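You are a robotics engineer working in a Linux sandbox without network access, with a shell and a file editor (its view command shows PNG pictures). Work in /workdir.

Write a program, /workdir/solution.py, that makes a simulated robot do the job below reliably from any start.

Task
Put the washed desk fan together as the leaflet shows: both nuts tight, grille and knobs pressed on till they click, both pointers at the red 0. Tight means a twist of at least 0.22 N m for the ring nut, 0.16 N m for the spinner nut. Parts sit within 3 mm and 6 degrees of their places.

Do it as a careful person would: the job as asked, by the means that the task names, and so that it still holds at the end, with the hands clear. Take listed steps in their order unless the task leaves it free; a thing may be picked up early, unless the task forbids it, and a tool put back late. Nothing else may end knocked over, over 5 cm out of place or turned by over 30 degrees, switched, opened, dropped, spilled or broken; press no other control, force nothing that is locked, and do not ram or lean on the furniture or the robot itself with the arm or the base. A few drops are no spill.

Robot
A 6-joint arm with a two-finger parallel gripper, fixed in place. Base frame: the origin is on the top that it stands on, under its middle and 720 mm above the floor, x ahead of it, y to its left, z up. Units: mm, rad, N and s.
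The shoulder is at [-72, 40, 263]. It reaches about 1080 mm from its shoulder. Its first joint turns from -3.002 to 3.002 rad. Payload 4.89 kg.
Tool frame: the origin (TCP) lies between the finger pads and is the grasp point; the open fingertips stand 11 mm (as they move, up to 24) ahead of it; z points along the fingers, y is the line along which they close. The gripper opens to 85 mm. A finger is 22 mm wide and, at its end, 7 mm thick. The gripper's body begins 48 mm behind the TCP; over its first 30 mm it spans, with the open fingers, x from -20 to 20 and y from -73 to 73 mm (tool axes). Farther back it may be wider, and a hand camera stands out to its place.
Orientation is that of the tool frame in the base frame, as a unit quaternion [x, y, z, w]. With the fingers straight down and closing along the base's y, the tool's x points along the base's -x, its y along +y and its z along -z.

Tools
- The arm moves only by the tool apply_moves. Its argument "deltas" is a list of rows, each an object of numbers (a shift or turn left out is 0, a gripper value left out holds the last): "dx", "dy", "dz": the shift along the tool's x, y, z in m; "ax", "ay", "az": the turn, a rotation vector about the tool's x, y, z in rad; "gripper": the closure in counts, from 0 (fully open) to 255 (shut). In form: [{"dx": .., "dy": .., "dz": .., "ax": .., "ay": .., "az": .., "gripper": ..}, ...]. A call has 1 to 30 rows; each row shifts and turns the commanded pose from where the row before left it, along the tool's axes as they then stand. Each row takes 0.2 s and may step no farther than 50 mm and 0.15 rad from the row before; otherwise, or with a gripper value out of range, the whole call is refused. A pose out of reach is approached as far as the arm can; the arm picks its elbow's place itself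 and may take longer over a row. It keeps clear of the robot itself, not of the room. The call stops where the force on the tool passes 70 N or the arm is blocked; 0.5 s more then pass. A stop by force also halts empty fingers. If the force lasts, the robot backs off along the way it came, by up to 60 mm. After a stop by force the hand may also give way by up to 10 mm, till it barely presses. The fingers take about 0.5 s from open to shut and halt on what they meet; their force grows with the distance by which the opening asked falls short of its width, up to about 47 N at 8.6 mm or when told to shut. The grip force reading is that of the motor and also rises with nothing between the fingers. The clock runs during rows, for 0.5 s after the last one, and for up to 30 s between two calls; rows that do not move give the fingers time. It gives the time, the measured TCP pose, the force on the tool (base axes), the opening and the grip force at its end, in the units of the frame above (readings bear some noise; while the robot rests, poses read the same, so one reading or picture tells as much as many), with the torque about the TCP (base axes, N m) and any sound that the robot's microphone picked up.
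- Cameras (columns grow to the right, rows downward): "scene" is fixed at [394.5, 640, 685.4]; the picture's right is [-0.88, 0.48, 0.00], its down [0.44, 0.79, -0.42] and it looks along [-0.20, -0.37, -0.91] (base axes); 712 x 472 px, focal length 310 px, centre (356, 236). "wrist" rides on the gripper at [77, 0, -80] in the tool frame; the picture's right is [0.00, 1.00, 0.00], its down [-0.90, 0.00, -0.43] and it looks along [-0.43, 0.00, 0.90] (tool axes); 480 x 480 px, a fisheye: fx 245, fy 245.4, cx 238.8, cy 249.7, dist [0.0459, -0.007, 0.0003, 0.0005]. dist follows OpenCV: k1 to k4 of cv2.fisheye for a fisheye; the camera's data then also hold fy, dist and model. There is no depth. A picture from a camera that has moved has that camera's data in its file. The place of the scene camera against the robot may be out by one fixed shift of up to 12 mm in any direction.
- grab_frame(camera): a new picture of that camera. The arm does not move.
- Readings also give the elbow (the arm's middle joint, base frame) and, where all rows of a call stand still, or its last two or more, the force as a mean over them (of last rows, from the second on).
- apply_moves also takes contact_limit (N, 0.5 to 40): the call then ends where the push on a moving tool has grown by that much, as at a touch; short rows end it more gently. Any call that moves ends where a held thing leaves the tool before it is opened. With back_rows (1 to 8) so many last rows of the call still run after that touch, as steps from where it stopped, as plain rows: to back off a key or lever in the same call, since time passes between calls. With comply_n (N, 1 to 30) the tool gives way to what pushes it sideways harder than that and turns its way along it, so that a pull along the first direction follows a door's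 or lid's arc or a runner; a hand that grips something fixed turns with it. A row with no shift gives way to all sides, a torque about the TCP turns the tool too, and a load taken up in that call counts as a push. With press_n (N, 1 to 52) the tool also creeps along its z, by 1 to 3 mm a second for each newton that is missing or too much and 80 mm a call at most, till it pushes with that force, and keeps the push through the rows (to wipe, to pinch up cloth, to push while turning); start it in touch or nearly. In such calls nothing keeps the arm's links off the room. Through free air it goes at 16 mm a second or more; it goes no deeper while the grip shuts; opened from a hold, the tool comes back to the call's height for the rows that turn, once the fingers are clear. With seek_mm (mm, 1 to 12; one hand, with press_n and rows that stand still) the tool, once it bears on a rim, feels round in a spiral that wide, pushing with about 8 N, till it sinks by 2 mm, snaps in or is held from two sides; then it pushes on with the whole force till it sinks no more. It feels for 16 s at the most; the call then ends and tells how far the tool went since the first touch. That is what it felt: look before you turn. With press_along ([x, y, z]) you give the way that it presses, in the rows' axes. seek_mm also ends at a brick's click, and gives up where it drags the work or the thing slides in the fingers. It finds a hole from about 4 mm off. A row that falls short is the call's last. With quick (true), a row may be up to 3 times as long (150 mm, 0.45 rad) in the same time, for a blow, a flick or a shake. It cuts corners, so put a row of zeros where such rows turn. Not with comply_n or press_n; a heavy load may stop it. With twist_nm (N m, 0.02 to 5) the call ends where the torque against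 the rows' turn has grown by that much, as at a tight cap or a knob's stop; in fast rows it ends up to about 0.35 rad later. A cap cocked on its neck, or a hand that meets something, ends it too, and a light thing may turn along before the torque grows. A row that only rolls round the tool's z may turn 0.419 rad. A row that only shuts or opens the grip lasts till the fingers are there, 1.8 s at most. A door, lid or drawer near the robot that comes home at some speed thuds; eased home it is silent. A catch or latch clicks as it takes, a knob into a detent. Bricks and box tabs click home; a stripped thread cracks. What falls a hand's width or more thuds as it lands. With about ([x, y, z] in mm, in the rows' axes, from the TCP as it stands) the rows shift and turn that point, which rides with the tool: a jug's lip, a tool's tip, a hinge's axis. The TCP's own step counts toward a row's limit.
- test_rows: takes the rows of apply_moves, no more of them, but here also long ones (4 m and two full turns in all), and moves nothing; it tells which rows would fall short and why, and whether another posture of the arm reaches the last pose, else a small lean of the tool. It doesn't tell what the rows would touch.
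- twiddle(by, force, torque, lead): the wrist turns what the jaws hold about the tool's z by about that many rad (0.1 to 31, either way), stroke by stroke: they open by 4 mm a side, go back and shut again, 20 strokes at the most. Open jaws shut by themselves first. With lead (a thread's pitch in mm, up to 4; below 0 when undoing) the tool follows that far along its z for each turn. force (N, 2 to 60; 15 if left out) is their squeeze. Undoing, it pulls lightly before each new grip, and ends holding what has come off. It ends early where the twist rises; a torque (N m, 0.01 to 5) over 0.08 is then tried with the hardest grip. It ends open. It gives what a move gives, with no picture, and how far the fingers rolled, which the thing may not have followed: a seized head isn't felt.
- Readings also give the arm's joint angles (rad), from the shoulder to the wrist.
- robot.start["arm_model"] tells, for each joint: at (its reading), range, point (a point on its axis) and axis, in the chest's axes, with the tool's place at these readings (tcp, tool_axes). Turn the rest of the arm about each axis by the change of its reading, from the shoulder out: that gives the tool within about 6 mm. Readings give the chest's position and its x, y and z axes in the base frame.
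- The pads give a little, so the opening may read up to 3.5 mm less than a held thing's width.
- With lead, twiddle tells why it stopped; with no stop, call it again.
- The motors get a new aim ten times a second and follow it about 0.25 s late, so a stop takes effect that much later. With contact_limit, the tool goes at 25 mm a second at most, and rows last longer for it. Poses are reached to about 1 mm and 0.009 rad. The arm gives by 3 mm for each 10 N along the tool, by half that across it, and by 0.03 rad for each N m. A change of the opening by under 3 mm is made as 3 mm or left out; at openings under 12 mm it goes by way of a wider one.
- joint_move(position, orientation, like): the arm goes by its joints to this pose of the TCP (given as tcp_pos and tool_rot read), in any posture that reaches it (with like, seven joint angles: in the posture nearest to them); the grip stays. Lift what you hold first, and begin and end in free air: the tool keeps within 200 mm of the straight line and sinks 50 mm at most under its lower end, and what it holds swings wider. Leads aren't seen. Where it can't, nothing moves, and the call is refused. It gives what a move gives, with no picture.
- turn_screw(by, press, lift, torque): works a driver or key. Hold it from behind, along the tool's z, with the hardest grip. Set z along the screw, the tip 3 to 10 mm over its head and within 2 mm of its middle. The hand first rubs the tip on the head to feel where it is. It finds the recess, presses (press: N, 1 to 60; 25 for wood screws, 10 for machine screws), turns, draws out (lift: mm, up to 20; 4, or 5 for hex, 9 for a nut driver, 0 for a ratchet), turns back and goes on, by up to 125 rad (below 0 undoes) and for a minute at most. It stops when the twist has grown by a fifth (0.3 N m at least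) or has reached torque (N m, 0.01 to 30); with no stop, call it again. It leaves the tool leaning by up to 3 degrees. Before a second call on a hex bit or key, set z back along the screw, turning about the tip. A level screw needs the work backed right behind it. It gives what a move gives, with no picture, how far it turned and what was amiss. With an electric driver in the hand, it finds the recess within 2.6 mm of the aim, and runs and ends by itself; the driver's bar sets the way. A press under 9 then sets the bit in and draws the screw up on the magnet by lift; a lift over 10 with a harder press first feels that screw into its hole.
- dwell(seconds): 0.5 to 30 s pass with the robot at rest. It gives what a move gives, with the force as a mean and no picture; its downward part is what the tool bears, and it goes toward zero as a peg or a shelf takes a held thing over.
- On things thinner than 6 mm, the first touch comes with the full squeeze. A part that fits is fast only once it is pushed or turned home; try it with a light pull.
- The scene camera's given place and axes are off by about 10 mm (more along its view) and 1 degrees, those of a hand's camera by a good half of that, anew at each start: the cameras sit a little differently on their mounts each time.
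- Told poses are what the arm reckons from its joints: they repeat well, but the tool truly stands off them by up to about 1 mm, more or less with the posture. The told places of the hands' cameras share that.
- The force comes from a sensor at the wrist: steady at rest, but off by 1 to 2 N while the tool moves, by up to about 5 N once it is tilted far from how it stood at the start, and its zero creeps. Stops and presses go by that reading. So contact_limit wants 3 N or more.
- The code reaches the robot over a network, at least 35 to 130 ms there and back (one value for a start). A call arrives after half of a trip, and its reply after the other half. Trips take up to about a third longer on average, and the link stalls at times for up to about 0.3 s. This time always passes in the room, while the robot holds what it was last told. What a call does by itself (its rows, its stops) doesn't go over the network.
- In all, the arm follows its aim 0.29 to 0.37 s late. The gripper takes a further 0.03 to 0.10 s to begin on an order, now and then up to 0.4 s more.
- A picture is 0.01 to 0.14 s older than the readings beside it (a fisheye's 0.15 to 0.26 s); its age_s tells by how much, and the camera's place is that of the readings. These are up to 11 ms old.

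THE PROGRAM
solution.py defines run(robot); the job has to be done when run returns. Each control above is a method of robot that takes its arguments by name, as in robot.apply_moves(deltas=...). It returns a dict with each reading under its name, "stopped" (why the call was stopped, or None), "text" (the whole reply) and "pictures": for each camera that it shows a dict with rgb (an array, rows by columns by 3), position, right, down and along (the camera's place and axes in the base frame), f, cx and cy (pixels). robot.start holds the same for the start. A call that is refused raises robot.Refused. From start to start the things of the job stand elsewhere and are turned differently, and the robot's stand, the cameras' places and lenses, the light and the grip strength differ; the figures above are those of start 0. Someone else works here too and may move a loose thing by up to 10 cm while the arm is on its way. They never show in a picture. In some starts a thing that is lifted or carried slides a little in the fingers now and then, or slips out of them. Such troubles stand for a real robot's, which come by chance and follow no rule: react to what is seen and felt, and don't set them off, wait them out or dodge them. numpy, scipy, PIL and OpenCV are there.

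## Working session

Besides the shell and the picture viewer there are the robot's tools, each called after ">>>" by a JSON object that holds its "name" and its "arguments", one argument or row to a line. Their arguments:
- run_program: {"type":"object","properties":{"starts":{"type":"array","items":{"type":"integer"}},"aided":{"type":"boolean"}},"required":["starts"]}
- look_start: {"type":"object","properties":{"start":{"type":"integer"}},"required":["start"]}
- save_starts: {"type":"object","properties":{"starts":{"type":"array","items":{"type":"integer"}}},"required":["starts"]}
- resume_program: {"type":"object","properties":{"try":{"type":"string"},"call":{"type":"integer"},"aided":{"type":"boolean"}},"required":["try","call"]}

Start 0 reads:
time_s: 0.0
tcp_pos: [92.1, 561.9, 289.6]
tool_rot: [0.0, 1.0, 0.0, 0.0]
contact_force: [0.0, 0.0, 0.0]
moment: [0.0, 0.0, 0.0]
width: 85.1
grasp_force: 0.0
joint angles: [1.274, 0.199, 0.0, 1.759, 1.958, 1.571, 1.274]
elbow: [78.0, 82.0, 680.1]
chest position: [0.0, 0.1, 262.8]
chest axes: [[1.0, -0.0002, 0.0], [0.0002, 1.0, 0.0], [0.0, 0.0, 1.0]]
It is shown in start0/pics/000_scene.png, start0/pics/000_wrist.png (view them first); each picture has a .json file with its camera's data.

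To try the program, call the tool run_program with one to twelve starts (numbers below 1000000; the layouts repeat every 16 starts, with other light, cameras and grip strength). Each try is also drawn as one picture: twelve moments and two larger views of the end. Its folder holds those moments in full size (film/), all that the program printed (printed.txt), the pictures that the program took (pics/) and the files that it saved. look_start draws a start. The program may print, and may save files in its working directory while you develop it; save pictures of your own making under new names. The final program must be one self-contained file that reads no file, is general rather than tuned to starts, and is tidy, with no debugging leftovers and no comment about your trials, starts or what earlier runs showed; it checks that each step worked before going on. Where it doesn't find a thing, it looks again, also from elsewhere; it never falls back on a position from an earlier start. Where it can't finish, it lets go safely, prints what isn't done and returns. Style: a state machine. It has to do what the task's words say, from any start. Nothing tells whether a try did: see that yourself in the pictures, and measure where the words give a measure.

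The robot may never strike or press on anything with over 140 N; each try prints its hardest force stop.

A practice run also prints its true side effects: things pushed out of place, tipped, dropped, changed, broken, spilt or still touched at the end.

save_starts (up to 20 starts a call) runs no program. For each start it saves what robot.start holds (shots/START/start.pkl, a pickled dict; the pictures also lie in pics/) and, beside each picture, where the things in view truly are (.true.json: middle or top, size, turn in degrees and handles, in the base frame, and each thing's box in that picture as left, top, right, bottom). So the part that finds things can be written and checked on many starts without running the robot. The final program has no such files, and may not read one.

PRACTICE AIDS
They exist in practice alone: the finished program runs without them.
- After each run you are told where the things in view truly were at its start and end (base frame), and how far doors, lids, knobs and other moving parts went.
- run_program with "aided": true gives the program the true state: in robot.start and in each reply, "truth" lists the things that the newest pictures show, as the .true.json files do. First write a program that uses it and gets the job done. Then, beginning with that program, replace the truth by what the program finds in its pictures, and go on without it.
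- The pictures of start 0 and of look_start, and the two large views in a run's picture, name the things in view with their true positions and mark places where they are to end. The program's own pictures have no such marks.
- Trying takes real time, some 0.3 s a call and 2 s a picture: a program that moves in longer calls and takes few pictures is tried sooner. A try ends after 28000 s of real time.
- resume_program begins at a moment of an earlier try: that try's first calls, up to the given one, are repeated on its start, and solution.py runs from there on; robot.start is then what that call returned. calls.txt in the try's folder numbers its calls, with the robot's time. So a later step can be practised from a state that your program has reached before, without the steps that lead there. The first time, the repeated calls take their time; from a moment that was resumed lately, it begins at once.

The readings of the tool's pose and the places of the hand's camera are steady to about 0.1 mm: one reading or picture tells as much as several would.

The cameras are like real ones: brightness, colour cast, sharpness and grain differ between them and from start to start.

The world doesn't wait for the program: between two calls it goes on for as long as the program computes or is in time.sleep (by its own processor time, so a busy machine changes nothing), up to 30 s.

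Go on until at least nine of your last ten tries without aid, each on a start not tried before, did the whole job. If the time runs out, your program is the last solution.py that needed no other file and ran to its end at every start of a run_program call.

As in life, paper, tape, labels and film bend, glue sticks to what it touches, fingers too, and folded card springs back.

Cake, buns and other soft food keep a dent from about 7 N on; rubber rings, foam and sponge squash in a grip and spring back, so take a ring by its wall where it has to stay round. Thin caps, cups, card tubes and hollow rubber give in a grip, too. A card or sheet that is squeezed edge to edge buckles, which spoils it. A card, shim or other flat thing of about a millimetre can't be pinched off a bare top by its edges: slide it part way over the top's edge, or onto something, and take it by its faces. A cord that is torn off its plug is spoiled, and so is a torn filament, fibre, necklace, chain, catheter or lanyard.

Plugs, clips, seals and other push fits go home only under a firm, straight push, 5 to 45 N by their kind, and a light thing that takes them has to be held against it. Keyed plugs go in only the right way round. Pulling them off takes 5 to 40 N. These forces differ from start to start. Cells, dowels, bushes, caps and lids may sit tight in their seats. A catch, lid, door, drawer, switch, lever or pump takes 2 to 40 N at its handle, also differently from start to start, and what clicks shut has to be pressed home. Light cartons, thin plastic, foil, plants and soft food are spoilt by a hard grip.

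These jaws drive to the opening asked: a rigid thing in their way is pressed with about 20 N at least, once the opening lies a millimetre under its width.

```bash
cd /workdir; ls -laR . | head -50; cat start0/pics/*.json; nproc; python3 -V
```

```text
.:
total 16
drwxr-xr-x  4 agent agent 4096 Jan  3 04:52 .
drwxr-xr-x 22 root  root  4096 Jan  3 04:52 ..
drwxr-xr-x  2 agent agent 4096 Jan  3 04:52 pics
drwxr-xr-x  3 agent agent 4096 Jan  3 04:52 start0

./pics:
total 8
drwxr-xr-x 2 agent agent 4096 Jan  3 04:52 .
drwxr-xr-x 4 agent agent 4096 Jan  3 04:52 ..

./start0:
total 12
drwxr-xr-x 3 agent agent 4096 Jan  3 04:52 .
drwxr-xr-x 4 agent agent 4096 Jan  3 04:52 ..
drwxr-xr-x 2 agent agent 4096 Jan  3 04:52 pics

./start0/pics:
total 816
drwxr-xr-x 2 agent agent   4096 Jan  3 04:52 .
drwxr-xr-x 3 agent agent   4096 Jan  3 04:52 ..
-rw-r--r-- 1 agent agent    193 Jan  1  1970 000_scene.json
-rw-r--r-- 1 agent agent 532595 Jan  1  1970 000_scene.png
-rw-r--r-- 1 agent agent    268 Jan  1  1970 000_wrist.json
-rw-r--r-- 1 agent agent 281394 Jan  1  1970 000_wrist.png
{"position": [394.5, 640.0, 685.4], "right": [-0.8762, 0.4819, 0.0], "down": [0.4368, 0.7943, -0.4222], "along": [-0.2034, -0.3699, -0.9065], "f": 309.8, "cx": 356.0, "cy": 236.0, "age_s": 0.1}{"position": [15.8, 562.0, 369.2], "right": [0.0004, 1.0, -0.0003], "down": [0.9026, -0.0003, 0.4305], "along": [0.4305, -0.0004, -0.9026], "f": 245.0, "cx": 238.8, "cy": 249.7, "fy": 245.4, "dist": [0.0459, -0.007, 0.0003, 0.0005], "model": "fisheye", "age_s": 0.248}2
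Python 3.13.15
```

View /workdir/start0/pics/000_scene.png

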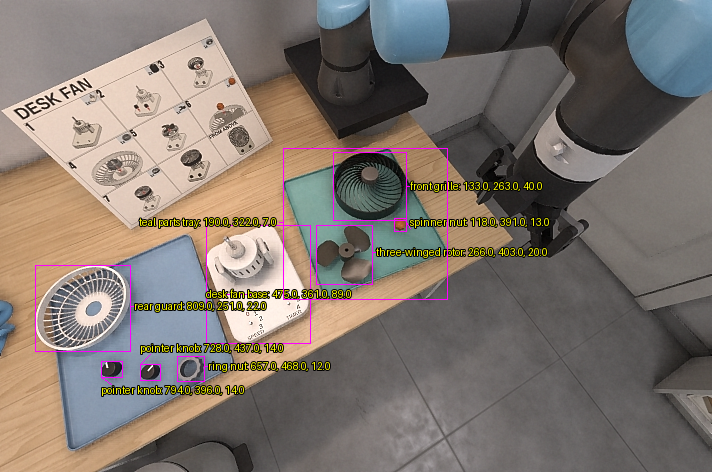

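View /workdir/start0/pics/000_wrist.png

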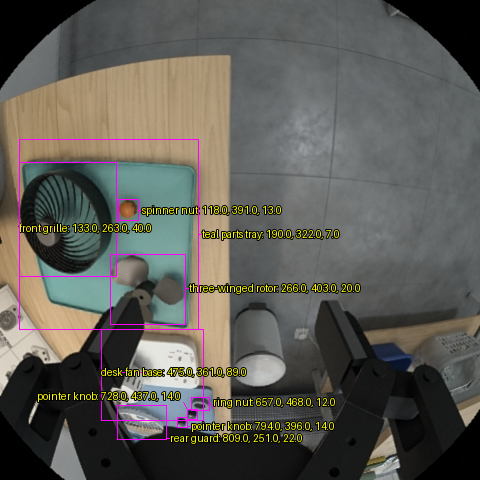

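>>> {"name": "save_starts", "arguments": {
  "starts": [0,1,2,3,4,5,6,7,8,9,10,11,12,13,14,15]
}}

```text
shots/0: start.pkl, pics/000_scene.true.json, pics/000_wrist.true.json
shots/1: start.pkl, pics/000_scene.true.json, pics/000_wrist.true.json
shots/2: start.pkl, pics/000_scene.true.json, pics/000_wrist.true.json
shots/3: start.pkl, pics/000_scene.true.json, pics/000_wrist.true.json
shots/4: start.pkl, pics/000_scene.true.json, pics/000_wrist.true.json
shots/5: start.pkl, pics/000_scene.true.json, pics/000_wrist.true.json
shots/6: start.pkl, pics/000_scene.true.json, pics/000_wrist.true.json
shots/7: start.pkl, pics/000_scene.true.json, pics/000_wrist.true.json
shots/8: start.pkl, pics/000_scene.true.json, pics/000_wrist.true.json
shots/9: start.pkl, pics/000_scene.true.json, pics/000_wrist.true.json
shots/10: start.pkl, pics/000_scene.true.json, pics/000_wrist.true.json
shots/11: start.pkl, pics/000_scene.true.json, pics/000_wrist.true.json
shots/12: start.pkl, pics/000_scene.true.json, pics/000_wrist.true.json
shots/13: start.pkl, pics/000_scene.true.json, pics/000_wrist.true.json
shots/14: start.pkl, pics/000_scene.true.json, pics/000_wrist.true.json
shots/15: start.pkl, pics/000_scene.true.json, pics/000_wrist.true.json
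```

```bash
cd /workdir; ls -R shots | head -30; cat shots/0/pics/*scene*.true.json; python3 -c "
import pickle
d=pickle.load(open('shots/0/start.pkl','rb'))
for k,v in d.items():
    if k!='pictures': print(k,v)
print({k:{a:b for a,b in v.items() if a!='rgb'} for k,v in d['pictures'].items()})
"; pip list 2>/dev/null; which gcc g++ cc
```

```text
shots:
0
1
10
11
12
13
14
15
2
3
4
5
6
7
8
9

shots/0:
pics
start.pkl

shots/0/pics:
000_scene.json
000_scene.png
000_scene.true.json
000_wrist.json
000_wrist.png
000_wrist.true.json

{"time_s": 0.0, "things": [{"name": "desk fan base", "centre": [475.0, 361.0, 89.0], "size": [170.0, 237.0, 178.0], "yaw": -180.0, "tilt": 0, "foot_top_z": [0.0, 178.0], "box": [206, 225, 310, 343]}, {"name": "rear guard", "centre": [809.0, 251.0, 22.0], "size": [174.0, 174.0, 36.0], "yaw": 22.0, "tilt": 0, "foot_top_z": [4.0, 40.0], "box": [35, 265, 130, 351]}, {"name": "three-winged rotor", "centre": [266.0, 403.0, 20.0], "size": [138.0, 133.0, 32.0], "yaw": -166.0, "tilt": 0, "foot_top_z": [4.0, 36.0], "box": [316, 225, 372, 284]}, {"name": "pointer knob", "centre": [794.0, 396.0, 14.0], "size": [28.0, 28.0, 19.0], "yaw": -177.0, "tilt": 0, "foot_top_z": [4.0, 23.0], "box": [101, 361, 122, 377]}, {"name": "pointer knob", "centre": [728.0, 437.0, 14.0], "size": [28.0, 28.0, 19.0], "yaw": 117.0, "tilt": 0, "foot_top_z": [4.0, 23.0], "box": [140, 364, 160, 380]}, {"name": "ring nut", "centre": [657.0, 468.0, 12.0], "size": [47.0, 47.0, 16.0], "yaw": -160.0, "tilt": 0, "foot_top_z": [4.0, 20.0], "box": [177, 356, 204, 381]}, {"name": "spinner nut", "centre": [118.0, 391.0, 13.0], "size": [29.0, 29.0, 17.0], "yaw": -171.0, "tilt": 0, "foot_top_z": [4.0, 21.0], "box": [394, 218, 406, 231]}, {"name": "front grille", "centre": [133.0, 263.0, 40.0], "size":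 [182.0, 182.0, 72.0], "yaw": 174.0, "tilt": 0, "foot_top_z": [4.0, 76.0], "box": [333, 152, 406, 220]}, {"name": "teal parts tray", "centre": [190.0, 322.0, 7.0], "size": [310.0, 335.0, 13.0], "yaw": 174.0, "tilt": 0, "foot_top_z": [0.0, 13.0], "box": [283, 148, 447, 299]}]}stopped None
text time_s: 0.0
tcp_pos: [92.1, 561.9, 289.6]
tool_rot: [0.0, 1.0, 0.0, 0.0]
contact_force: [0.0, 0.0, 0.0]
moment: [0.0, 0.0, 0.0]
width: 85.1
grasp_force: 0.0
joint angles: [1.274, 0.199, 0.0, 1.759, 1.958, 1.571, 1.274]
elbow: [78.0, 82.0, 680.1]
chest position: [0.0, 0.1, 262.8]
chest axes: [[1.0, -0.0002, 0.0], [0.0002, 1.0, 0.0], [0.0, 0.0, 1.0]]
time_s 0.0
tcp_pos [92.1, 561.9, 289.6]
tool_rot [0.0, 1.0, 0.0, 0.0]
contact_force [0.0, 0.0, 0.0]
moment [0.0, 0.0, 0.0]
width 85.1
grasp_force 0.0
joint angles [1.274, 0.199, 0.0, 1.759, 1.958, 1.571, 1.274]
elbow [78.0, 82.0, 680.1]
chest position [0.0, 0.1, 262.8]
chest axes [[1.0, -0.0002, 0.0], [0.0002, 1.0, 0.0], [0.0, 0.0, 1.0]]
arm_model {'at': [1.27409, 0.19809, 0.0, 1.76016, 1.95843, 1.57115, 1.27461], 'range': [[-2.96706, 2.96706], [-1.65806, 1.95477], [0.0, 0.0], [0.03491, 2.86234], [-1.15192, 4.76475], [-2.96706, 2.96706], [-3.05433, 3.05433]], 'point': [[60.0, 0.0, 0.0], [-72.0, 40.3, 0.0], [-72.0, 40.3, 0.0], [77.8, 82.0, 416.7], [183.9, 429.1, 268.6], [62.4, 466.3, 268.6], [91.7, 561.9, 168.6]], 'axis': [[0.0, 0.0, 1.0], [-0.9563, 0.2924, 0.0], [0.0, 0.0, 0.0], [-0.9563, 0.2924, 0.0], [0.9563, -0.2924, 0.0], [-0.2924, -0.9563, -0.0002], [0.0003, 0.0001, -1.0]], 'slides': [False, False, False, False, False, False, False], 'tcp': [91.7, 561.9, 26.6], 'tool_axes': [[-1.0, 0.0005, -0.0003], [0.0005, 1.0, 0.0001], [0.0003, 0.0001, -1.0]]}
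{'scene': {'position': array([394.5, 640. , 685.4]), 'right': array([-0.8762,  0.4819,  0.    ]), 'down': array([ 0.4368,  0.7943, -0.4222]), 'along': array([-0.2034, -0.3699, -0.9065]), 'f': 309.8, 'cx': 356.0, 'cy': 236.0, 'age_s': 0.1}, 'wrist': {'position': array([ 15.8, 562. , 369.2]), 'right': array([ 4.e-04,  1.e+00, -3.e-04]), 'down': array([ 9.026e-01, -3.000e-04,  4.305e-01]), 'along': array([ 4.305e-01, -4.000e-04, -9.026e-01]), 'f': 245.0, 'cx': 238.8, 'cy': 249.7, 'fy': 245.4, 'dist': array([ 0.0459, -0.007 ,  0.0003,  0.0005]), 'model': 'fisheye', 'age_s': 0.248}}which: no gcc in (/usr/local/sbin:/usr/local/bin:/usr/sbin:/usr/bin:/sbin:/bin)
which: no g++ in (/usr/local/sbin:/usr/local/bin:/usr/sbin:/usr/bin:/sbin:/bin)
which: no cc in (/usr/local/sbin:/usr/local/bin:/usr/sbin:/usr/bin:/sbin:/bin)
```

```bash
cd /workdir; python3 -c "
import pickle,json,numpy as np,cv2,scipy
print(cv2.__version__,np.__version__,scipy.__version__)
from PIL import Image
ims=[];iw=[]
for s in range(16):
    d=pickle.load(open(f'shots/{s}/start.pkl','rb'))
    print(s,d['tcp_pos'],d['tool_rot'],d['joint angles'],d['chest position'],d['pictures']['scene']['position'],d['pictures']['scene']['f'],d['pictures']['scene']['rgb'].shape, d['pictures']['wrist']['f'],d['pictures']['wrist']['position'])
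    seen={}
    for c in ('scene','wrist'):
      for t in json.load(open(f'shots/{s}/pics/000_{c}.true.json'))['things']:
        seen[(t['name'],tuple(t['centre']))]=t
    for t in seen.values(): print('    ',{k:v for k,v in t.items() if k!='box'}.values())
    ims.append(d['pictures']['scene']['rgb']);iw.append(d['pictures']['wrist']['rgb'])
for k in range(4):
    Image.fromarray(np.vstack([np.hstack(ims[4*k:4*k+2]),np.hstack(ims[4*k+2:4*k+4])])).save(f'pics/m{k}.png')
"
```

```text
4.12.0 2.3.5 1.16.1
0 [92.1, 561.9, 289.6] [0.0, 1.0, 0.0, 0.0] [1.274, 0.199, 0.0, 1.759, 1.958, 1.571, 1.274] [0.0, 0.1, 262.8] [394.5 640.  685.4] 309.8 (472, 712, 3) 245.0 [ 15.8 562.  369.2]
     dict_values(['desk fan base', [475.0, 361.0, 89.0], [170.0, 237.0, 178.0], -180.0, 0, [0.0, 178.0]])
     dict_values(['rear guard', [809.0, 251.0, 22.0], [174.0, 174.0, 36.0], 22.0, 0, [4.0, 40.0]])
     dict_values(['three-winged rotor', [266.0, 403.0, 20.0], [138.0, 133.0, 32.0], -166.0, 0, [4.0, 36.0]])
     dict_values(['pointer knob', [794.0, 396.0, 14.0], [28.0, 28.0, 19.0], -177.0, 0, [4.0, 23.0]])
     dict_values(['pointer knob', [728.0, 437.0, 14.0], [28.0, 28.0, 19.0], 117.0, 0, [4.0, 23.0]])
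     dict_values(['ring nut', [657.0, 468.0, 12.0], [47.0, 47.0, 16.0], -160.0, 0, [4.0, 20.0]])
     dict_values(['spinner nut', [118.0, 391.0, 13.0], [29.0, 29.0, 17.0], -171.0, 0, [4.0, 21.0]])
     dict_values(['front grille', [133.0, 263.0, 40.0], [182.0, 182.0, 72.0], 174.0, 0, [4.0, 76.0]])
     dict_values(['teal parts tray', [190.0, 322.0, 7.0], [310.0, 335.0, 13.0], 174.0, 0, [0.0, 13.0]])
1 [25.0, 464.1, 270.3] [0.0, 1.0, 0.0, 0.0] [1.354, -0.012, 0.0, 2.047, 2.035, 1.571, 1.354] [-0.2, -0.2, 262.9] [223.1 637.5 686.2] 358.2 (472, 712, 3) 245.0 [-51.  464.  350.5]
     dict_values(['desk fan base', [479.0, 369.0, 89.0], [170.0, 237.0, 178.0], -175.0, 0, [0.0, 178.0]])
     dict_values(['rear guard', [697.0, 303.0, 22.0], [174.0, 174.0, 36.0], -178.0, 0, [4.0, 40.0]])
     dict_values(['three-winged rotor', [248.0, 423.0, 20.0], [138.0, 133.0, 32.0], -164.0, 0, [4.0, 36.0]])
     dict_values(['pointer knob', [834.0, 376.0, 14.0], [28.0, 28.0, 19.0], 107.0, 0, [4.0, 23.0]])
     dict_values(['pointer knob', [733.0, 463.0, 14.0], [28.0, 28.0, 19.0], -144.0, 0, [4.0, 23.0]])
     dict_values(['ring nut', [662.0, 469.0, 12.0], [47.0, 47.0, 16.0], 5.0, 0, [4.0, 20.0]])
     dict_values(['spinner nut', [110.0, 427.0, 13.0], [29.0, 29.0, 17.0], -52.0, 0, [4.0, 21.0]])
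     dict_values(['front grille', [121.0, 277.0, 40.0], [182.0, 182.0, 72.0], 176.0, 0, [4.0, 76.0]])
     dict_values(['teal parts tray', [176.0, 339.0, 7.0], [310.0, 335.0, 13.0], 176.0, 0, [0.0, 13.0]])
2 [77.5, 516.9, 309.6] [0.0, 1.0, -0.001, 0.0] [1.276, 0.075, 0.0, 1.847, 1.92, 1.571, 1.276] [0.1, 0.1, 263.0] [224.2 637.7 686.2] 344.8 (472, 712, 3) 245.0 [  1.3 517.3 389.1]
     dict_values(['desk fan base', [466.0, 325.0, 89.0], [170.0, 237.0, 178.0], 177.0, 0, [0.0, 178.0]])
     dict_values(['rear guard', [766.0, 272.0, 22.0], [174.0, 174.0, 36.0], -146.0, 0, [4.0, 40.0]])
     dict_values(['three-winged rotor', [255.0, 432.0, 20.0], [138.0, 133.0, 32.0], -160.0, 0, [4.0, 36.0]])
     dict_values(['pointer knob', [906.0, 425.0, 14.0], [28.0, 28.0, 19.0], -69.0, 0, [4.0, 23.0]])
     dict_values(['pointer knob', [765.0, 441.0, 14.0], [28.0, 28.0, 19.0], -51.0, 0, [4.0, 23.0]])
     dict_values(['ring nut', [708.0, 491.0, 12.0], [47.0, 47.0, 16.0], 89.0, 0, [4.0, 20.0]])
     dict_values(['spinner nut', [117.0, 461.0, 13.0], [29.0, 29.0, 17.0], 109.0, 0, [4.0, 21.0]])
     dict_values(['front grille', [137.0, 279.0, 40.0], [182.0, 182.0, 72.0], 180.0, 0, [4.0, 76.0]])
     dict_values(['teal parts tray', [188.0, 344.0, 7.0], [310.0, 335.0, 13.0], 180.0, 0, [0.0, 13.0]])
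3 [40.8, 591.5, 272.3] [-0.001, 1.0, 0.001, 0.0] [1.375, 0.279, 0.0, 1.703, 1.984, 1.571, 1.374] [0.1, 0.0, 263.1] [393.  631.7 691.3] 238.6 (472, 712, 3) 245.0 [-35.1 591.4 351.8]
     dict_values(['desk fan base', [477.0, 268.0, 89.0], [170.0, 237.0, 178.0], 176.0, 0, [0.0, 178.0]])
     dict_values(['rear guard', [813.0, 180.0, 23.0], [174.0, 174.0, 36.0], -164.0, 1, [3.0, 42.0]])
     dict_values(['three-winged rotor', [258.0, 400.0, 20.0], [138.0, 133.0, 32.0], -158.0, 0, [4.0, 36.0]])
     dict_values(['pointer knob', [859.0, 408.0, 14.0], [28.0, 28.0, 19.0], 177.0, 0, [4.0, 23.0]])
     dict_values(['pointer knob', [667.0, 402.0, 14.0], [28.0, 28.0, 19.0], 145.0, 0, [4.0, 23.0]])
     dict_values(['ring nut', [647.0, 284.0, 12.0], [47.0, 47.0, 16.0], 108.0, 0, [4.0, 20.0]])
     dict_values(['spinner nut', [57.0, 434.0, 13.0], [29.0, 29.0, 17.0], 158.0, 0, [4.0, 21.0]])
     dict_values(['front grille', [147.0, 242.0, 40.0], [182.0, 182.0, 72.0], -178.0, 0, [4.0, 76.0]])
     dict_values(['teal parts tray', [194.0, 309.0, 7.0], [310.0, 335.0, 13.0], -178.0, 0, [0.0, 13.0]])
4 [120.5, 553.8, 281.1] [0.0, 1.0, 0.0, 0.0] [1.218, 0.194, 0.0, 1.789, 1.983, 1.571, 1.218] [-0.0, 0.1, 263.1] [399.8 632.1 689.7] 275.5 (472, 712, 3) 245.0 [ 44.7 553.9 360.7]
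     dict_values(['desk fan base', [453.0, 360.0, 89.0], [170.0, 237.0, 178.0], 179.0, 0, [0.0, 178.0]])
     dict_values(['rear guard', [798.0, 276.0, 22.0], [174.0, 174.0, 36.0], 179.0, 0, [4.0, 40.0]])
     dict_values(['three-winged rotor', [259.0, 420.0, 20.0], [138.0, 133.0, 32.0], -161.0, 0, [4.0, 36.0]])
     dict_values(['pointer knob', [898.0, 421.0, 14.0], [28.0, 28.0, 19.0], 154.0, 0, [4.0, 23.0]])
     dict_values(['pointer knob', [842.0, 438.0, 14.0], [28.0, 28.0, 19.0], 64.0, 0, [4.0, 23.0]])
     dict_values(['ring nut', [672.0, 370.0, 12.0], [47.0, 47.0, 16.0], 173.0, 0, [4.0, 20.0]])
     dict_values(['spinner nut', [64.0, 415.0, 13.0], [29.0, 29.0, 17.0], 97.0, 0, [4.0, 21.0]])
     dict_values(['front grille', [141.0, 268.0, 40.0], [182.0, 182.0, 72.0], 179.0, 0, [4.0, 76.0]])
     dict_values(['teal parts tray', [192.0, 332.0, 7.0], [310.0, 335.0, 13.0], 179.0, 0, [0.0, 13.0]])
5 [496.2, -7.4, 296.9] [-0.001, 1.0, -0.001, 0.0] [-0.328, -0.113, 0.0, 2.066, 1.953, 1.573, -0.33] [-0.1, 0.0, 263.0] [403.6 631.7 530.4] 289.0 (472, 712, 3) 245.0 [419.8  -7.4 376.6]
     dict_values(['desk fan base', [464.0, 330.0, 89.0], [170.0, 237.0, 178.0], 179.0, 0, [0.0, 178.0]])
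     dict_values(['rear guard', [830.0, 264.0, 22.0], [174.0, 174.0, 36.0], -90.0, 0, [4.0, 40.0]])
     dict_values(['three-winged rotor', [267.0, 439.0, 20.0], [138.0, 133.0, 32.0], -164.0, 0, [4.0, 36.0]])
     dict_values(['pointer knob', [878.0, 491.0, 14.0], [28.0, 28.0, 19.0], -48.0, 0, [4.0, 23.0]])
     dict_values(['pointer knob', [782.0, 482.0, 14.0], [28.0, 28.0, 19.0], -116.0, 0, [4.0, 23.0]])
     dict_values(['ring nut', [656.0, 382.0, 12.0], [47.0, 47.0, 16.0], 7.0, 0, [4.0, 20.0]])
     dict_values(['spinner nut', [115.0, 434.0, 13.0], [29.0, 29.0, 17.0], -23.0, 0, [4.0, 21.0]])
     dict_values(['front grille', [140.0, 294.0, 40.0], [182.0, 182.0, 72.0], 176.0, 0, [4.0, 76.0]])
     dict_values(['desk fan leaflet', [442.0, -15.0, 133.0], [420.0, 193.0, 265.0], 172.0, 0, [0.0, 265.0]])
6 [20.4, 485.5, 304.4] [0.0, 1.0, 0.0, 0.0] [1.374, 0.007, 0.0, 1.934, 1.941, 1.571, 1.374] [-0.1, -0.1, 263.0] [392.8 635.1 688.5] 245.2 (472, 712, 3) 245.0 [-55.8 485.8 384. ]
     dict_values(['desk fan base', [470.0, 338.0, 89.0], [170.0, 237.0, 178.0], -172.0, 0, [0.0, 178.0]])
     dict_values(['rear guard', [810.0, 272.0, 22.0], [174.0, 174.0, 36.0], -175.0, 0, [4.0, 40.0]])
     dict_values(['three-winged rotor', [248.0, 437.0, 20.0], [138.0, 133.0, 32.0], -158.0, 0, [4.0, 36.0]])
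     dict_values(['pointer knob', [834.0, 472.0, 14.0], [28.0, 28.0, 19.0], 86.0, 0, [4.0, 23.0]])
     dict_values(['pointer knob', [781.0, 437.0, 14.0], [28.0, 28.0, 19.0], 25.0, 0, [4.0, 23.0]])
     dict_values(['ring nut', [692.0, 396.0, 12.0], [47.0, 47.0, 16.0], -83.0, 0, [4.0, 20.0]])
     dict_values(['spinner nut', [74.0, 434.0, 13.0], [29.0, 29.0, 17.0], -151.0, 0, [4.0, 21.0]])
     dict_values(['front grille', [136.0, 280.0, 40.0], [182.0, 182.0, 72.0], -178.0, 0, [4.0, 76.0]])
     dict_values(['teal parts tray', [184.0, 346.0, 7.0], [310.0, 335.0, 13.0], -178.0, 0, [0.0, 13.0]])
7 [53.4, 485.9, 277.9] [0.0, 1.0, 0.0, 0.0] [1.306, 0.03, 0.0, 1.983, 2.014, 1.571, 1.306] [-0.1, -0.0, 262.9] [395.8 632.  690.2] 247.6 (472, 712, 3) 245.0 [-22.7 485.9 357.4]
     dict_values(['desk fan base', [470.0, 345.0, 89.0], [170.0, 237.0, 178.0], 174.0, 0, [0.0, 178.0]])
     dict_values(['rear guard', [824.0, 283.0, 22.0], [174.0, 174.0, 36.0], 126.0, 0, [4.0, 40.0]])
     dict_values(['three-winged rotor', [263.0, 441.0, 20.0], [138.0, 133.0, 32.0], -159.0, 0, [4.0, 36.0]])
     dict_values(['pointer knob', [818.0, 449.0, 14.0], [28.0, 28.0, 19.0], -176.0, 0, [4.0, 23.0]])
     dict_values(['pointer knob', [767.0, 506.0, 14.0], [28.0, 28.0, 19.0], 146.0, 0, [4.0, 23.0]])
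     dict_values(['ring nut', [683.0, 488.0, 12.0], [47.0, 47.0, 16.0], -162.0, 0, [4.0, 20.0]])
     dict_values(['spinner nut', [109.0, 481.0, 13.0], [29.0, 29.0, 17.0], -14.0, 0, [4.0, 21.0]])
     dict_values(['front grille', [149.0, 286.0, 40.0], [182.0, 182.0, 72.0], -179.0, 0, [4.0, 76.0]])
     dict_values(['teal parts tray', [197.0, 352.0, 7.0], [310.0, 335.0, 13.0], -179.0, 0, [0.0, 13.0]])
8 [577.5, 81.4, 321.0] [0.0, 1.0, 0.0, 0.0] [-0.103, 0.082, 0.0, 1.81, 1.89, 1.571, -0.101] [0.1, 0.1, 263.1] [ 63.2 644.5 687. ] 270.3 (472, 712, 3) 245.0 [501.4  81.4 400.8]
     dict_values(['desk fan base', [452.0, 349.0, 89.0], [170.0, 237.0, 178.0], 179.0, 0, [0.0, 178.0]])
     dict_values(['rear guard', [692.0, 269.0, 22.0], [174.0, 174.0, 36.0], 54.0, 0, [4.0, 40.0]])
     dict_values(['three-winged rotor', [249.0, 423.0, 20.0], [138.0, 133.0, 32.0], -163.0, 0, [4.0, 36.0]])
     dict_values(['pointer knob', [871.0, 436.0, 14.0], [28.0, 28.0, 19.0], -80.0, 0, [4.0, 23.0]])
     dict_values(['pointer knob', [739.0, 454.0, 14.0], [28.0, 28.0, 19.0], 168.0, 0, [4.0, 23.0]])
     dict_values(['ring nut', [656.0, 468.0, 12.0], [47.0, 47.0, 16.0], 140.0, 0, [4.0, 20.0]])
     dict_values(['spinner nut', [55.0, 463.0, 13.0], [29.0, 29.0, 17.0], -65.0, 0, [4.0, 21.0]])
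     dict_values(['front grille', [124.0, 276.0, 40.0], [182.0, 182.0, 72.0], 177.0, 0, [4.0, 76.0]])
     dict_values(['desk fan leaflet', [556.0, -58.0, 133.0], [420.0, 193.0, 265.0], 178.0, 0, [0.0, 265.0]])
     dict_values(['blue parts tray', [751.0, 326.0, 7.0], [310.0, 335.0, 13.0], 177.0, 0, [0.0, 13.0]])
9 [45.9, 539.9, 318.9] [0.001, 1.0, 0.001, 0.0] [1.347, 0.12, 0.0, 1.772, 1.894, 1.571, 1.347] [-0.0, 0.0, 262.9] [391.  638.2 687.4] 244.9 (472, 712, 3) 245.0 [-30.2 540.1 398.5]
     dict_values(['desk fan base', [466.0, 286.0, 89.0], [170.0, 237.0, 178.0], 6.0, 0, [0.0, 178.0]])
     dict_values(['rear guard', [760.0, 236.0, 22.0], [174.0, 174.0, 36.0], -2.0, 0, [4.0, 40.0]])
     dict_values(['three-winged rotor', [249.0, 427.0, 20.0], [138.0, 133.0, 32.0], -158.0, 0, [4.0, 36.0]])
     dict_values(['pointer knob', [919.0, 396.0, 10.0], [28.0, 28.0, 19.0], -144.0, 0, [0.0, 19.0]])
     dict_values(['pointer knob', [767.0, 454.0, 14.0], [28.0, 28.0, 19.0], -177.0, 0, [4.0, 23.0]])
     dict_values(['ring nut', [643.0, 438.0, 12.0], [47.0, 47.0, 16.0], -140.0, 0, [4.0, 20.0]])
     dict_values(['spinner nut', [71.0, 456.0, 13.0], [29.0, 29.0, 17.0], -11.0, 0, [4.0, 21.0]])
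     dict_values(['front grille', [138.0, 270.0, 40.0], [182.0, 182.0, 72.0], -178.0, 0, [4.0, 76.0]])
     dict_values(['teal parts tray', [186.0, 336.0, 7.0], [310.0, 335.0, 13.0], -178.0, 0, [0.0, 13.0]])
10 [457.1, 387.4, 356.1] [0.001, 1.0, 0.0, -0.001] [0.529, 0.133, 0.0, 1.66, 1.791, 1.571, 0.531] [0.1, -0.0, 263.1] [404.6 632.1 530.2] 304.5 (472, 712, 3) 245.0 [381.2 387.3 435.6]
     dict_values(['desk fan base', [485.0, 365.0, 89.0], [170.0, 237.0, 178.0], 176.0, 0, [0.0, 178.0]])
     dict_values(['rear guard', [828.0, 283.0, 22.0], [174.0, 174.0, 36.0], -174.0, 0, [4.0, 40.0]])
     dict_values(['three-winged rotor', [270.0, 409.0, 20.0], [138.0, 133.0, 32.0], -167.0, 0, [4.0, 36.0]])
     dict_values(['pointer knob', [898.0, 454.0, 14.0], [28.0, 28.0, 19.0], 149.0, 0, [4.0, 23.0]])
     dict_values(['pointer knob', [704.0, 460.0, 14.0], [28.0, 28.0, 19.0], 26.0, 0, [4.0, 23.0]])
     dict_values(['ring nut', [663.0, 344.0, 12.0], [47.0, 47.0, 16.0], -176.0, 0, [4.0, 20.0]])
     dict_values(['spinner nut', [98.0, 401.0, 13.0], [29.0, 29.0, 17.0], -79.0, 0, [4.0, 21.0]])
     dict_values(['front grille', [136.0, 270.0, 40.0], [182.0, 182.0, 72.0], 173.0, 0, [4.0, 76.0]])
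     dict_values(['teal parts tray', [193.0, 329.0, 7.0], [310.0, 335.0, 13.0], 173.0, 0, [0.0, 13.0]])
11 [31.4, 491.2, 329.5] [0.0, 1.0, -0.001, 0.0] [1.353, -0.002, 0.0, 1.874, 1.871, 1.571, 1.354] [-0.1, 0.2, 263.0] [221.3 637.6 686. ] 347.8 (472, 712, 3) 245.0 [-44.7 491.4 409.1]
     dict_values(['desk fan base', [419.0, 276.0, 89.0], [170.0, 237.0, 178.0], -3.0, 0, [0.0, 178.0]])
     dict_values(['rear guard', [780.0, 302.0, 22.0], [174.0, 174.0, 36.0], 174.0, 0, [4.0, 40.0]])
     dict_values(['three-winged rotor', [210.0, 423.0, 20.0], [138.0, 133.0, 32.0], -162.0, 0, [4.0, 36.0]])
     dict_values(['pointer knob', [863.0, 490.0, 14.0], [28.0, 28.0, 19.0], -33.0, 0, [4.0, 23.0]])
     dict_values(['pointer knob', [694.0, 460.0, 14.0], [28.0, 28.0, 19.0], -57.0, 0, [4.0, 23.0]])
     dict_values(['ring nut', [610.0, 430.0, 12.0], [47.0, 47.0, 16.0], 89.0, 0, [4.0, 20.0]])
     dict_values(['spinner nut', [41.0, 453.0, 13.0], [29.0, 29.0, 17.0], 113.0, 0, [4.0, 21.0]])
     dict_values(['front grille', [89.0, 273.0, 40.0], [182.0, 182.0, 72.0], 178.0, 0, [4.0, 76.0]])
     dict_values(['teal parts tray', [141.0, 337.0, 7.0], [310.0, 335.0, 13.0], 178.0, 0, [0.0, 13.0]])
12 [572.2, 233.7, 327.2] [0.0, 1.0, 0.0, 0.0] [0.187, 0.169, 0.0, 1.693, 1.862, 1.571, 0.188] [0.0, -0.2, 263.1] [ 59.2 636.4 688.5] 349.2 (472, 712, 3) 245.0 [496.4 233.9 406.9]
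     dict_values(['desk fan base', [425.0, 356.0, 89.0], [170.0, 237.0, 178.0], -170.0, 0, [0.0, 178.0]])
     dict_values(['rear guard', [756.0, 258.0, 22.0], [174.0, 174.0, 36.0], 174.0, 0, [4.0, 40.0]])
     dict_values(['three-winged rotor', [207.0, 431.0, 20.0], [138.0, 133.0, 32.0], -160.0, 0, [4.0, 36.0]])
     dict_values(['pointer knob', [841.0, 521.0, 10.0], [28.0, 28.0, 19.0], -133.0, 0, [0.0, 19.0]])
     dict_values(['pointer knob', [767.0, 402.0, 14.0], [28.0, 28.0, 19.0], 170.0, 0, [4.0, 23.0]])
     dict_values(['ring nut', [608.0, 391.0, 12.0], [47.0, 47.0, 16.0], 40.0, 0, [4.0, 20.0]])
     dict_values(['spinner nut', [15.0, 469.0, 13.0], [29.0, 29.0, 17.0], -103.0, 0, [4.0, 21.0]])
     dict_values(['front grille', [90.0, 277.0, 40.0], [182.0, 182.0, 72.0], -180.0, 0, [4.0, 76.0]])
     dict_values(['blue parts tray', [704.0, 340.0, 7.0], [310.0, 335.0, 13.0], 165.0, 0, [0.0, 13.0]])
     dict_values(['desk fan leaflet', [472.0, -31.0, 133.0], [420.0, 193.0, 265.0], -176.0, 0, [0.0, 265.0]])
13 [343.1, 282.9, 357.8] [0.0, 1.0, 0.0, 0.0] [0.443, -0.257, 0.0, 2.018, 1.761, 1.571, 0.443] [0.0, 0.1, 263.1] [ 61.4 646.6 685.7] 275.9 (472, 712, 3) 245.0 [266.8 283.2 437.2]
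     dict_values(['desk fan base', [472.0, 358.0, 89.0], [170.0, 237.0, 178.0], -179.0, 0, [0.0, 178.0]])
     dict_values(['rear guard', [816.0, 246.0, 22.0], [174.0, 174.0, 36.0], -63.0, 0, [4.0, 40.0]])
     dict_values(['three-winged rotor', [271.0, 418.0, 20.0], [138.0, 133.0, 32.0], -163.0, 0, [4.0, 36.0]])
     dict_values(['pointer knob', [863.0, 456.0, 14.0], [28.0, 28.0, 19.0], 171.0, 0, [4.0, 23.0]])
     dict_values(['pointer knob', [748.0, 408.0, 14.0], [28.0, 28.0, 19.0], -91.0, 0, [4.0, 23.0]])
     dict_values(['ring nut', [641.0, 436.0, 12.0], [47.0, 47.0, 16.0], 60.0, 0, [4.0, 20.0]])
     dict_values(['spinner nut', [85.0, 452.0, 13.0], [29.0, 29.0, 17.0], 90.0, 0, [4.0, 21.0]])
     dict_values(['front grille', [146.0, 272.0, 40.0], [182.0, 182.0, 72.0], 177.0, 0, [4.0, 76.0]])
     dict_values(['teal parts tray', [199.0, 333.0, 7.0], [310.0, 335.0, 13.0], 177.0, 0, [0.0, 13.0]])
14 [421.3, 321.3, 359.7] [0.0, 1.0, 0.0, -0.001] [0.447, -0.042, 0.0, 1.833, 1.789, 1.571, 0.445] [-0.1, -0.0, 263.0] [400.1 630.  531.9] 302.3 (472, 712, 3) 245.0 [345.2 321.4 439.4]
     dict_values(['desk fan base', [494.0, 343.0, 89.0], [170.0, 237.0, 178.0], 180.0, 0, [0.0, 178.0]])
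     dict_values(['rear guard', [783.0, 234.0, 23.0], [174.0, 174.0, 36.0], -113.0, 1, [3.0, 42.0]])
     dict_values(['three-winged rotor', [259.0, 408.0, 20.0], [138.0, 133.0, 32.0], -166.0, 0, [4.0, 36.0]])
     dict_values(['pointer knob', [859.0, 403.0, 14.0], [28.0, 28.0, 19.0], 168.0, 0, [4.0, 23.0]])
     dict_values(['pointer knob', [702.0, 508.0, 10.0], [28.0, 28.0, 19.0], -99.0, 0, [0.0, 19.0]])
     dict_values(['ring nut', [663.0, 438.0, 12.0], [47.0, 47.0, 16.0], -84.0, 0, [4.0, 20.0]])
     dict_values(['spinner nut', [85.0, 485.0, 13.0], [29.0, 29.0, 17.0], 103.0, 0, [4.0, 21.0]])
     dict_values(['front grille', [127.0, 268.0, 40.0], [182.0, 182.0, 72.0], 174.0, 0, [4.0, 76.0]])
     dict_values(['teal parts tray', [184.0, 327.0, 7.0], [310.0, 335.0, 13.0], 174.0, 0, [0.0, 13.0]])
15 [10.9, 497.4, 321.8] [0.0, 1.0, -0.001, 0.0] [1.398, 0.024, 0.0, 1.869, 1.892, 1.573, 1.4] [0.0, 0.0, 263.0] [391.2 636.6 688.2] 240.4 (472, 712, 3) 245.0 [-65.5 497.7 401.5]
     dict_values(['desk fan base', [459.0, 348.0, 89.0], [170.0, 237.0, 178.0], -178.0, 0, [0.0, 178.0]])
     dict_values(['rear guard', [685.0, 279.0, 22.0], [174.0, 174.0, 36.0], 80.0, 0, [4.0, 40.0]])
     dict_values(['three-winged rotor', [263.0, 420.0, 20.0], [138.0, 133.0, 32.0], -160.0, 0, [4.0, 36.0]])
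     dict_values(['pointer knob', [820.0, 367.0, 14.0], [28.0, 28.0, 19.0], -116.0, 0, [4.0, 23.0]])
     dict_values(['pointer knob', [788.0, 433.0, 14.0], [28.0, 28.0, 19.0], -124.0, 0, [4.0, 23.0]])
     dict_values(['ring nut', [704.0, 448.0, 12.0], [47.0, 47.0, 16.0], 177.0, 0, [4.0, 20.0]])
     dict_values(['spinner nut', [92.0, 412.0, 13.0], [29.0, 29.0, 17.0], -127.0, 0, [4.0, 21.0]])
     dict_values(['front grille', [147.0, 266.0, 40.0], [182.0, 182.0, 72.0], 180.0, 0, [4.0, 76.0]])
     dict_values(['teal parts tray', [197.0, 331.0, 7.0], [310.0, 335.0, 13.0], 180.0, 0, [0.0, 13.0]])
```

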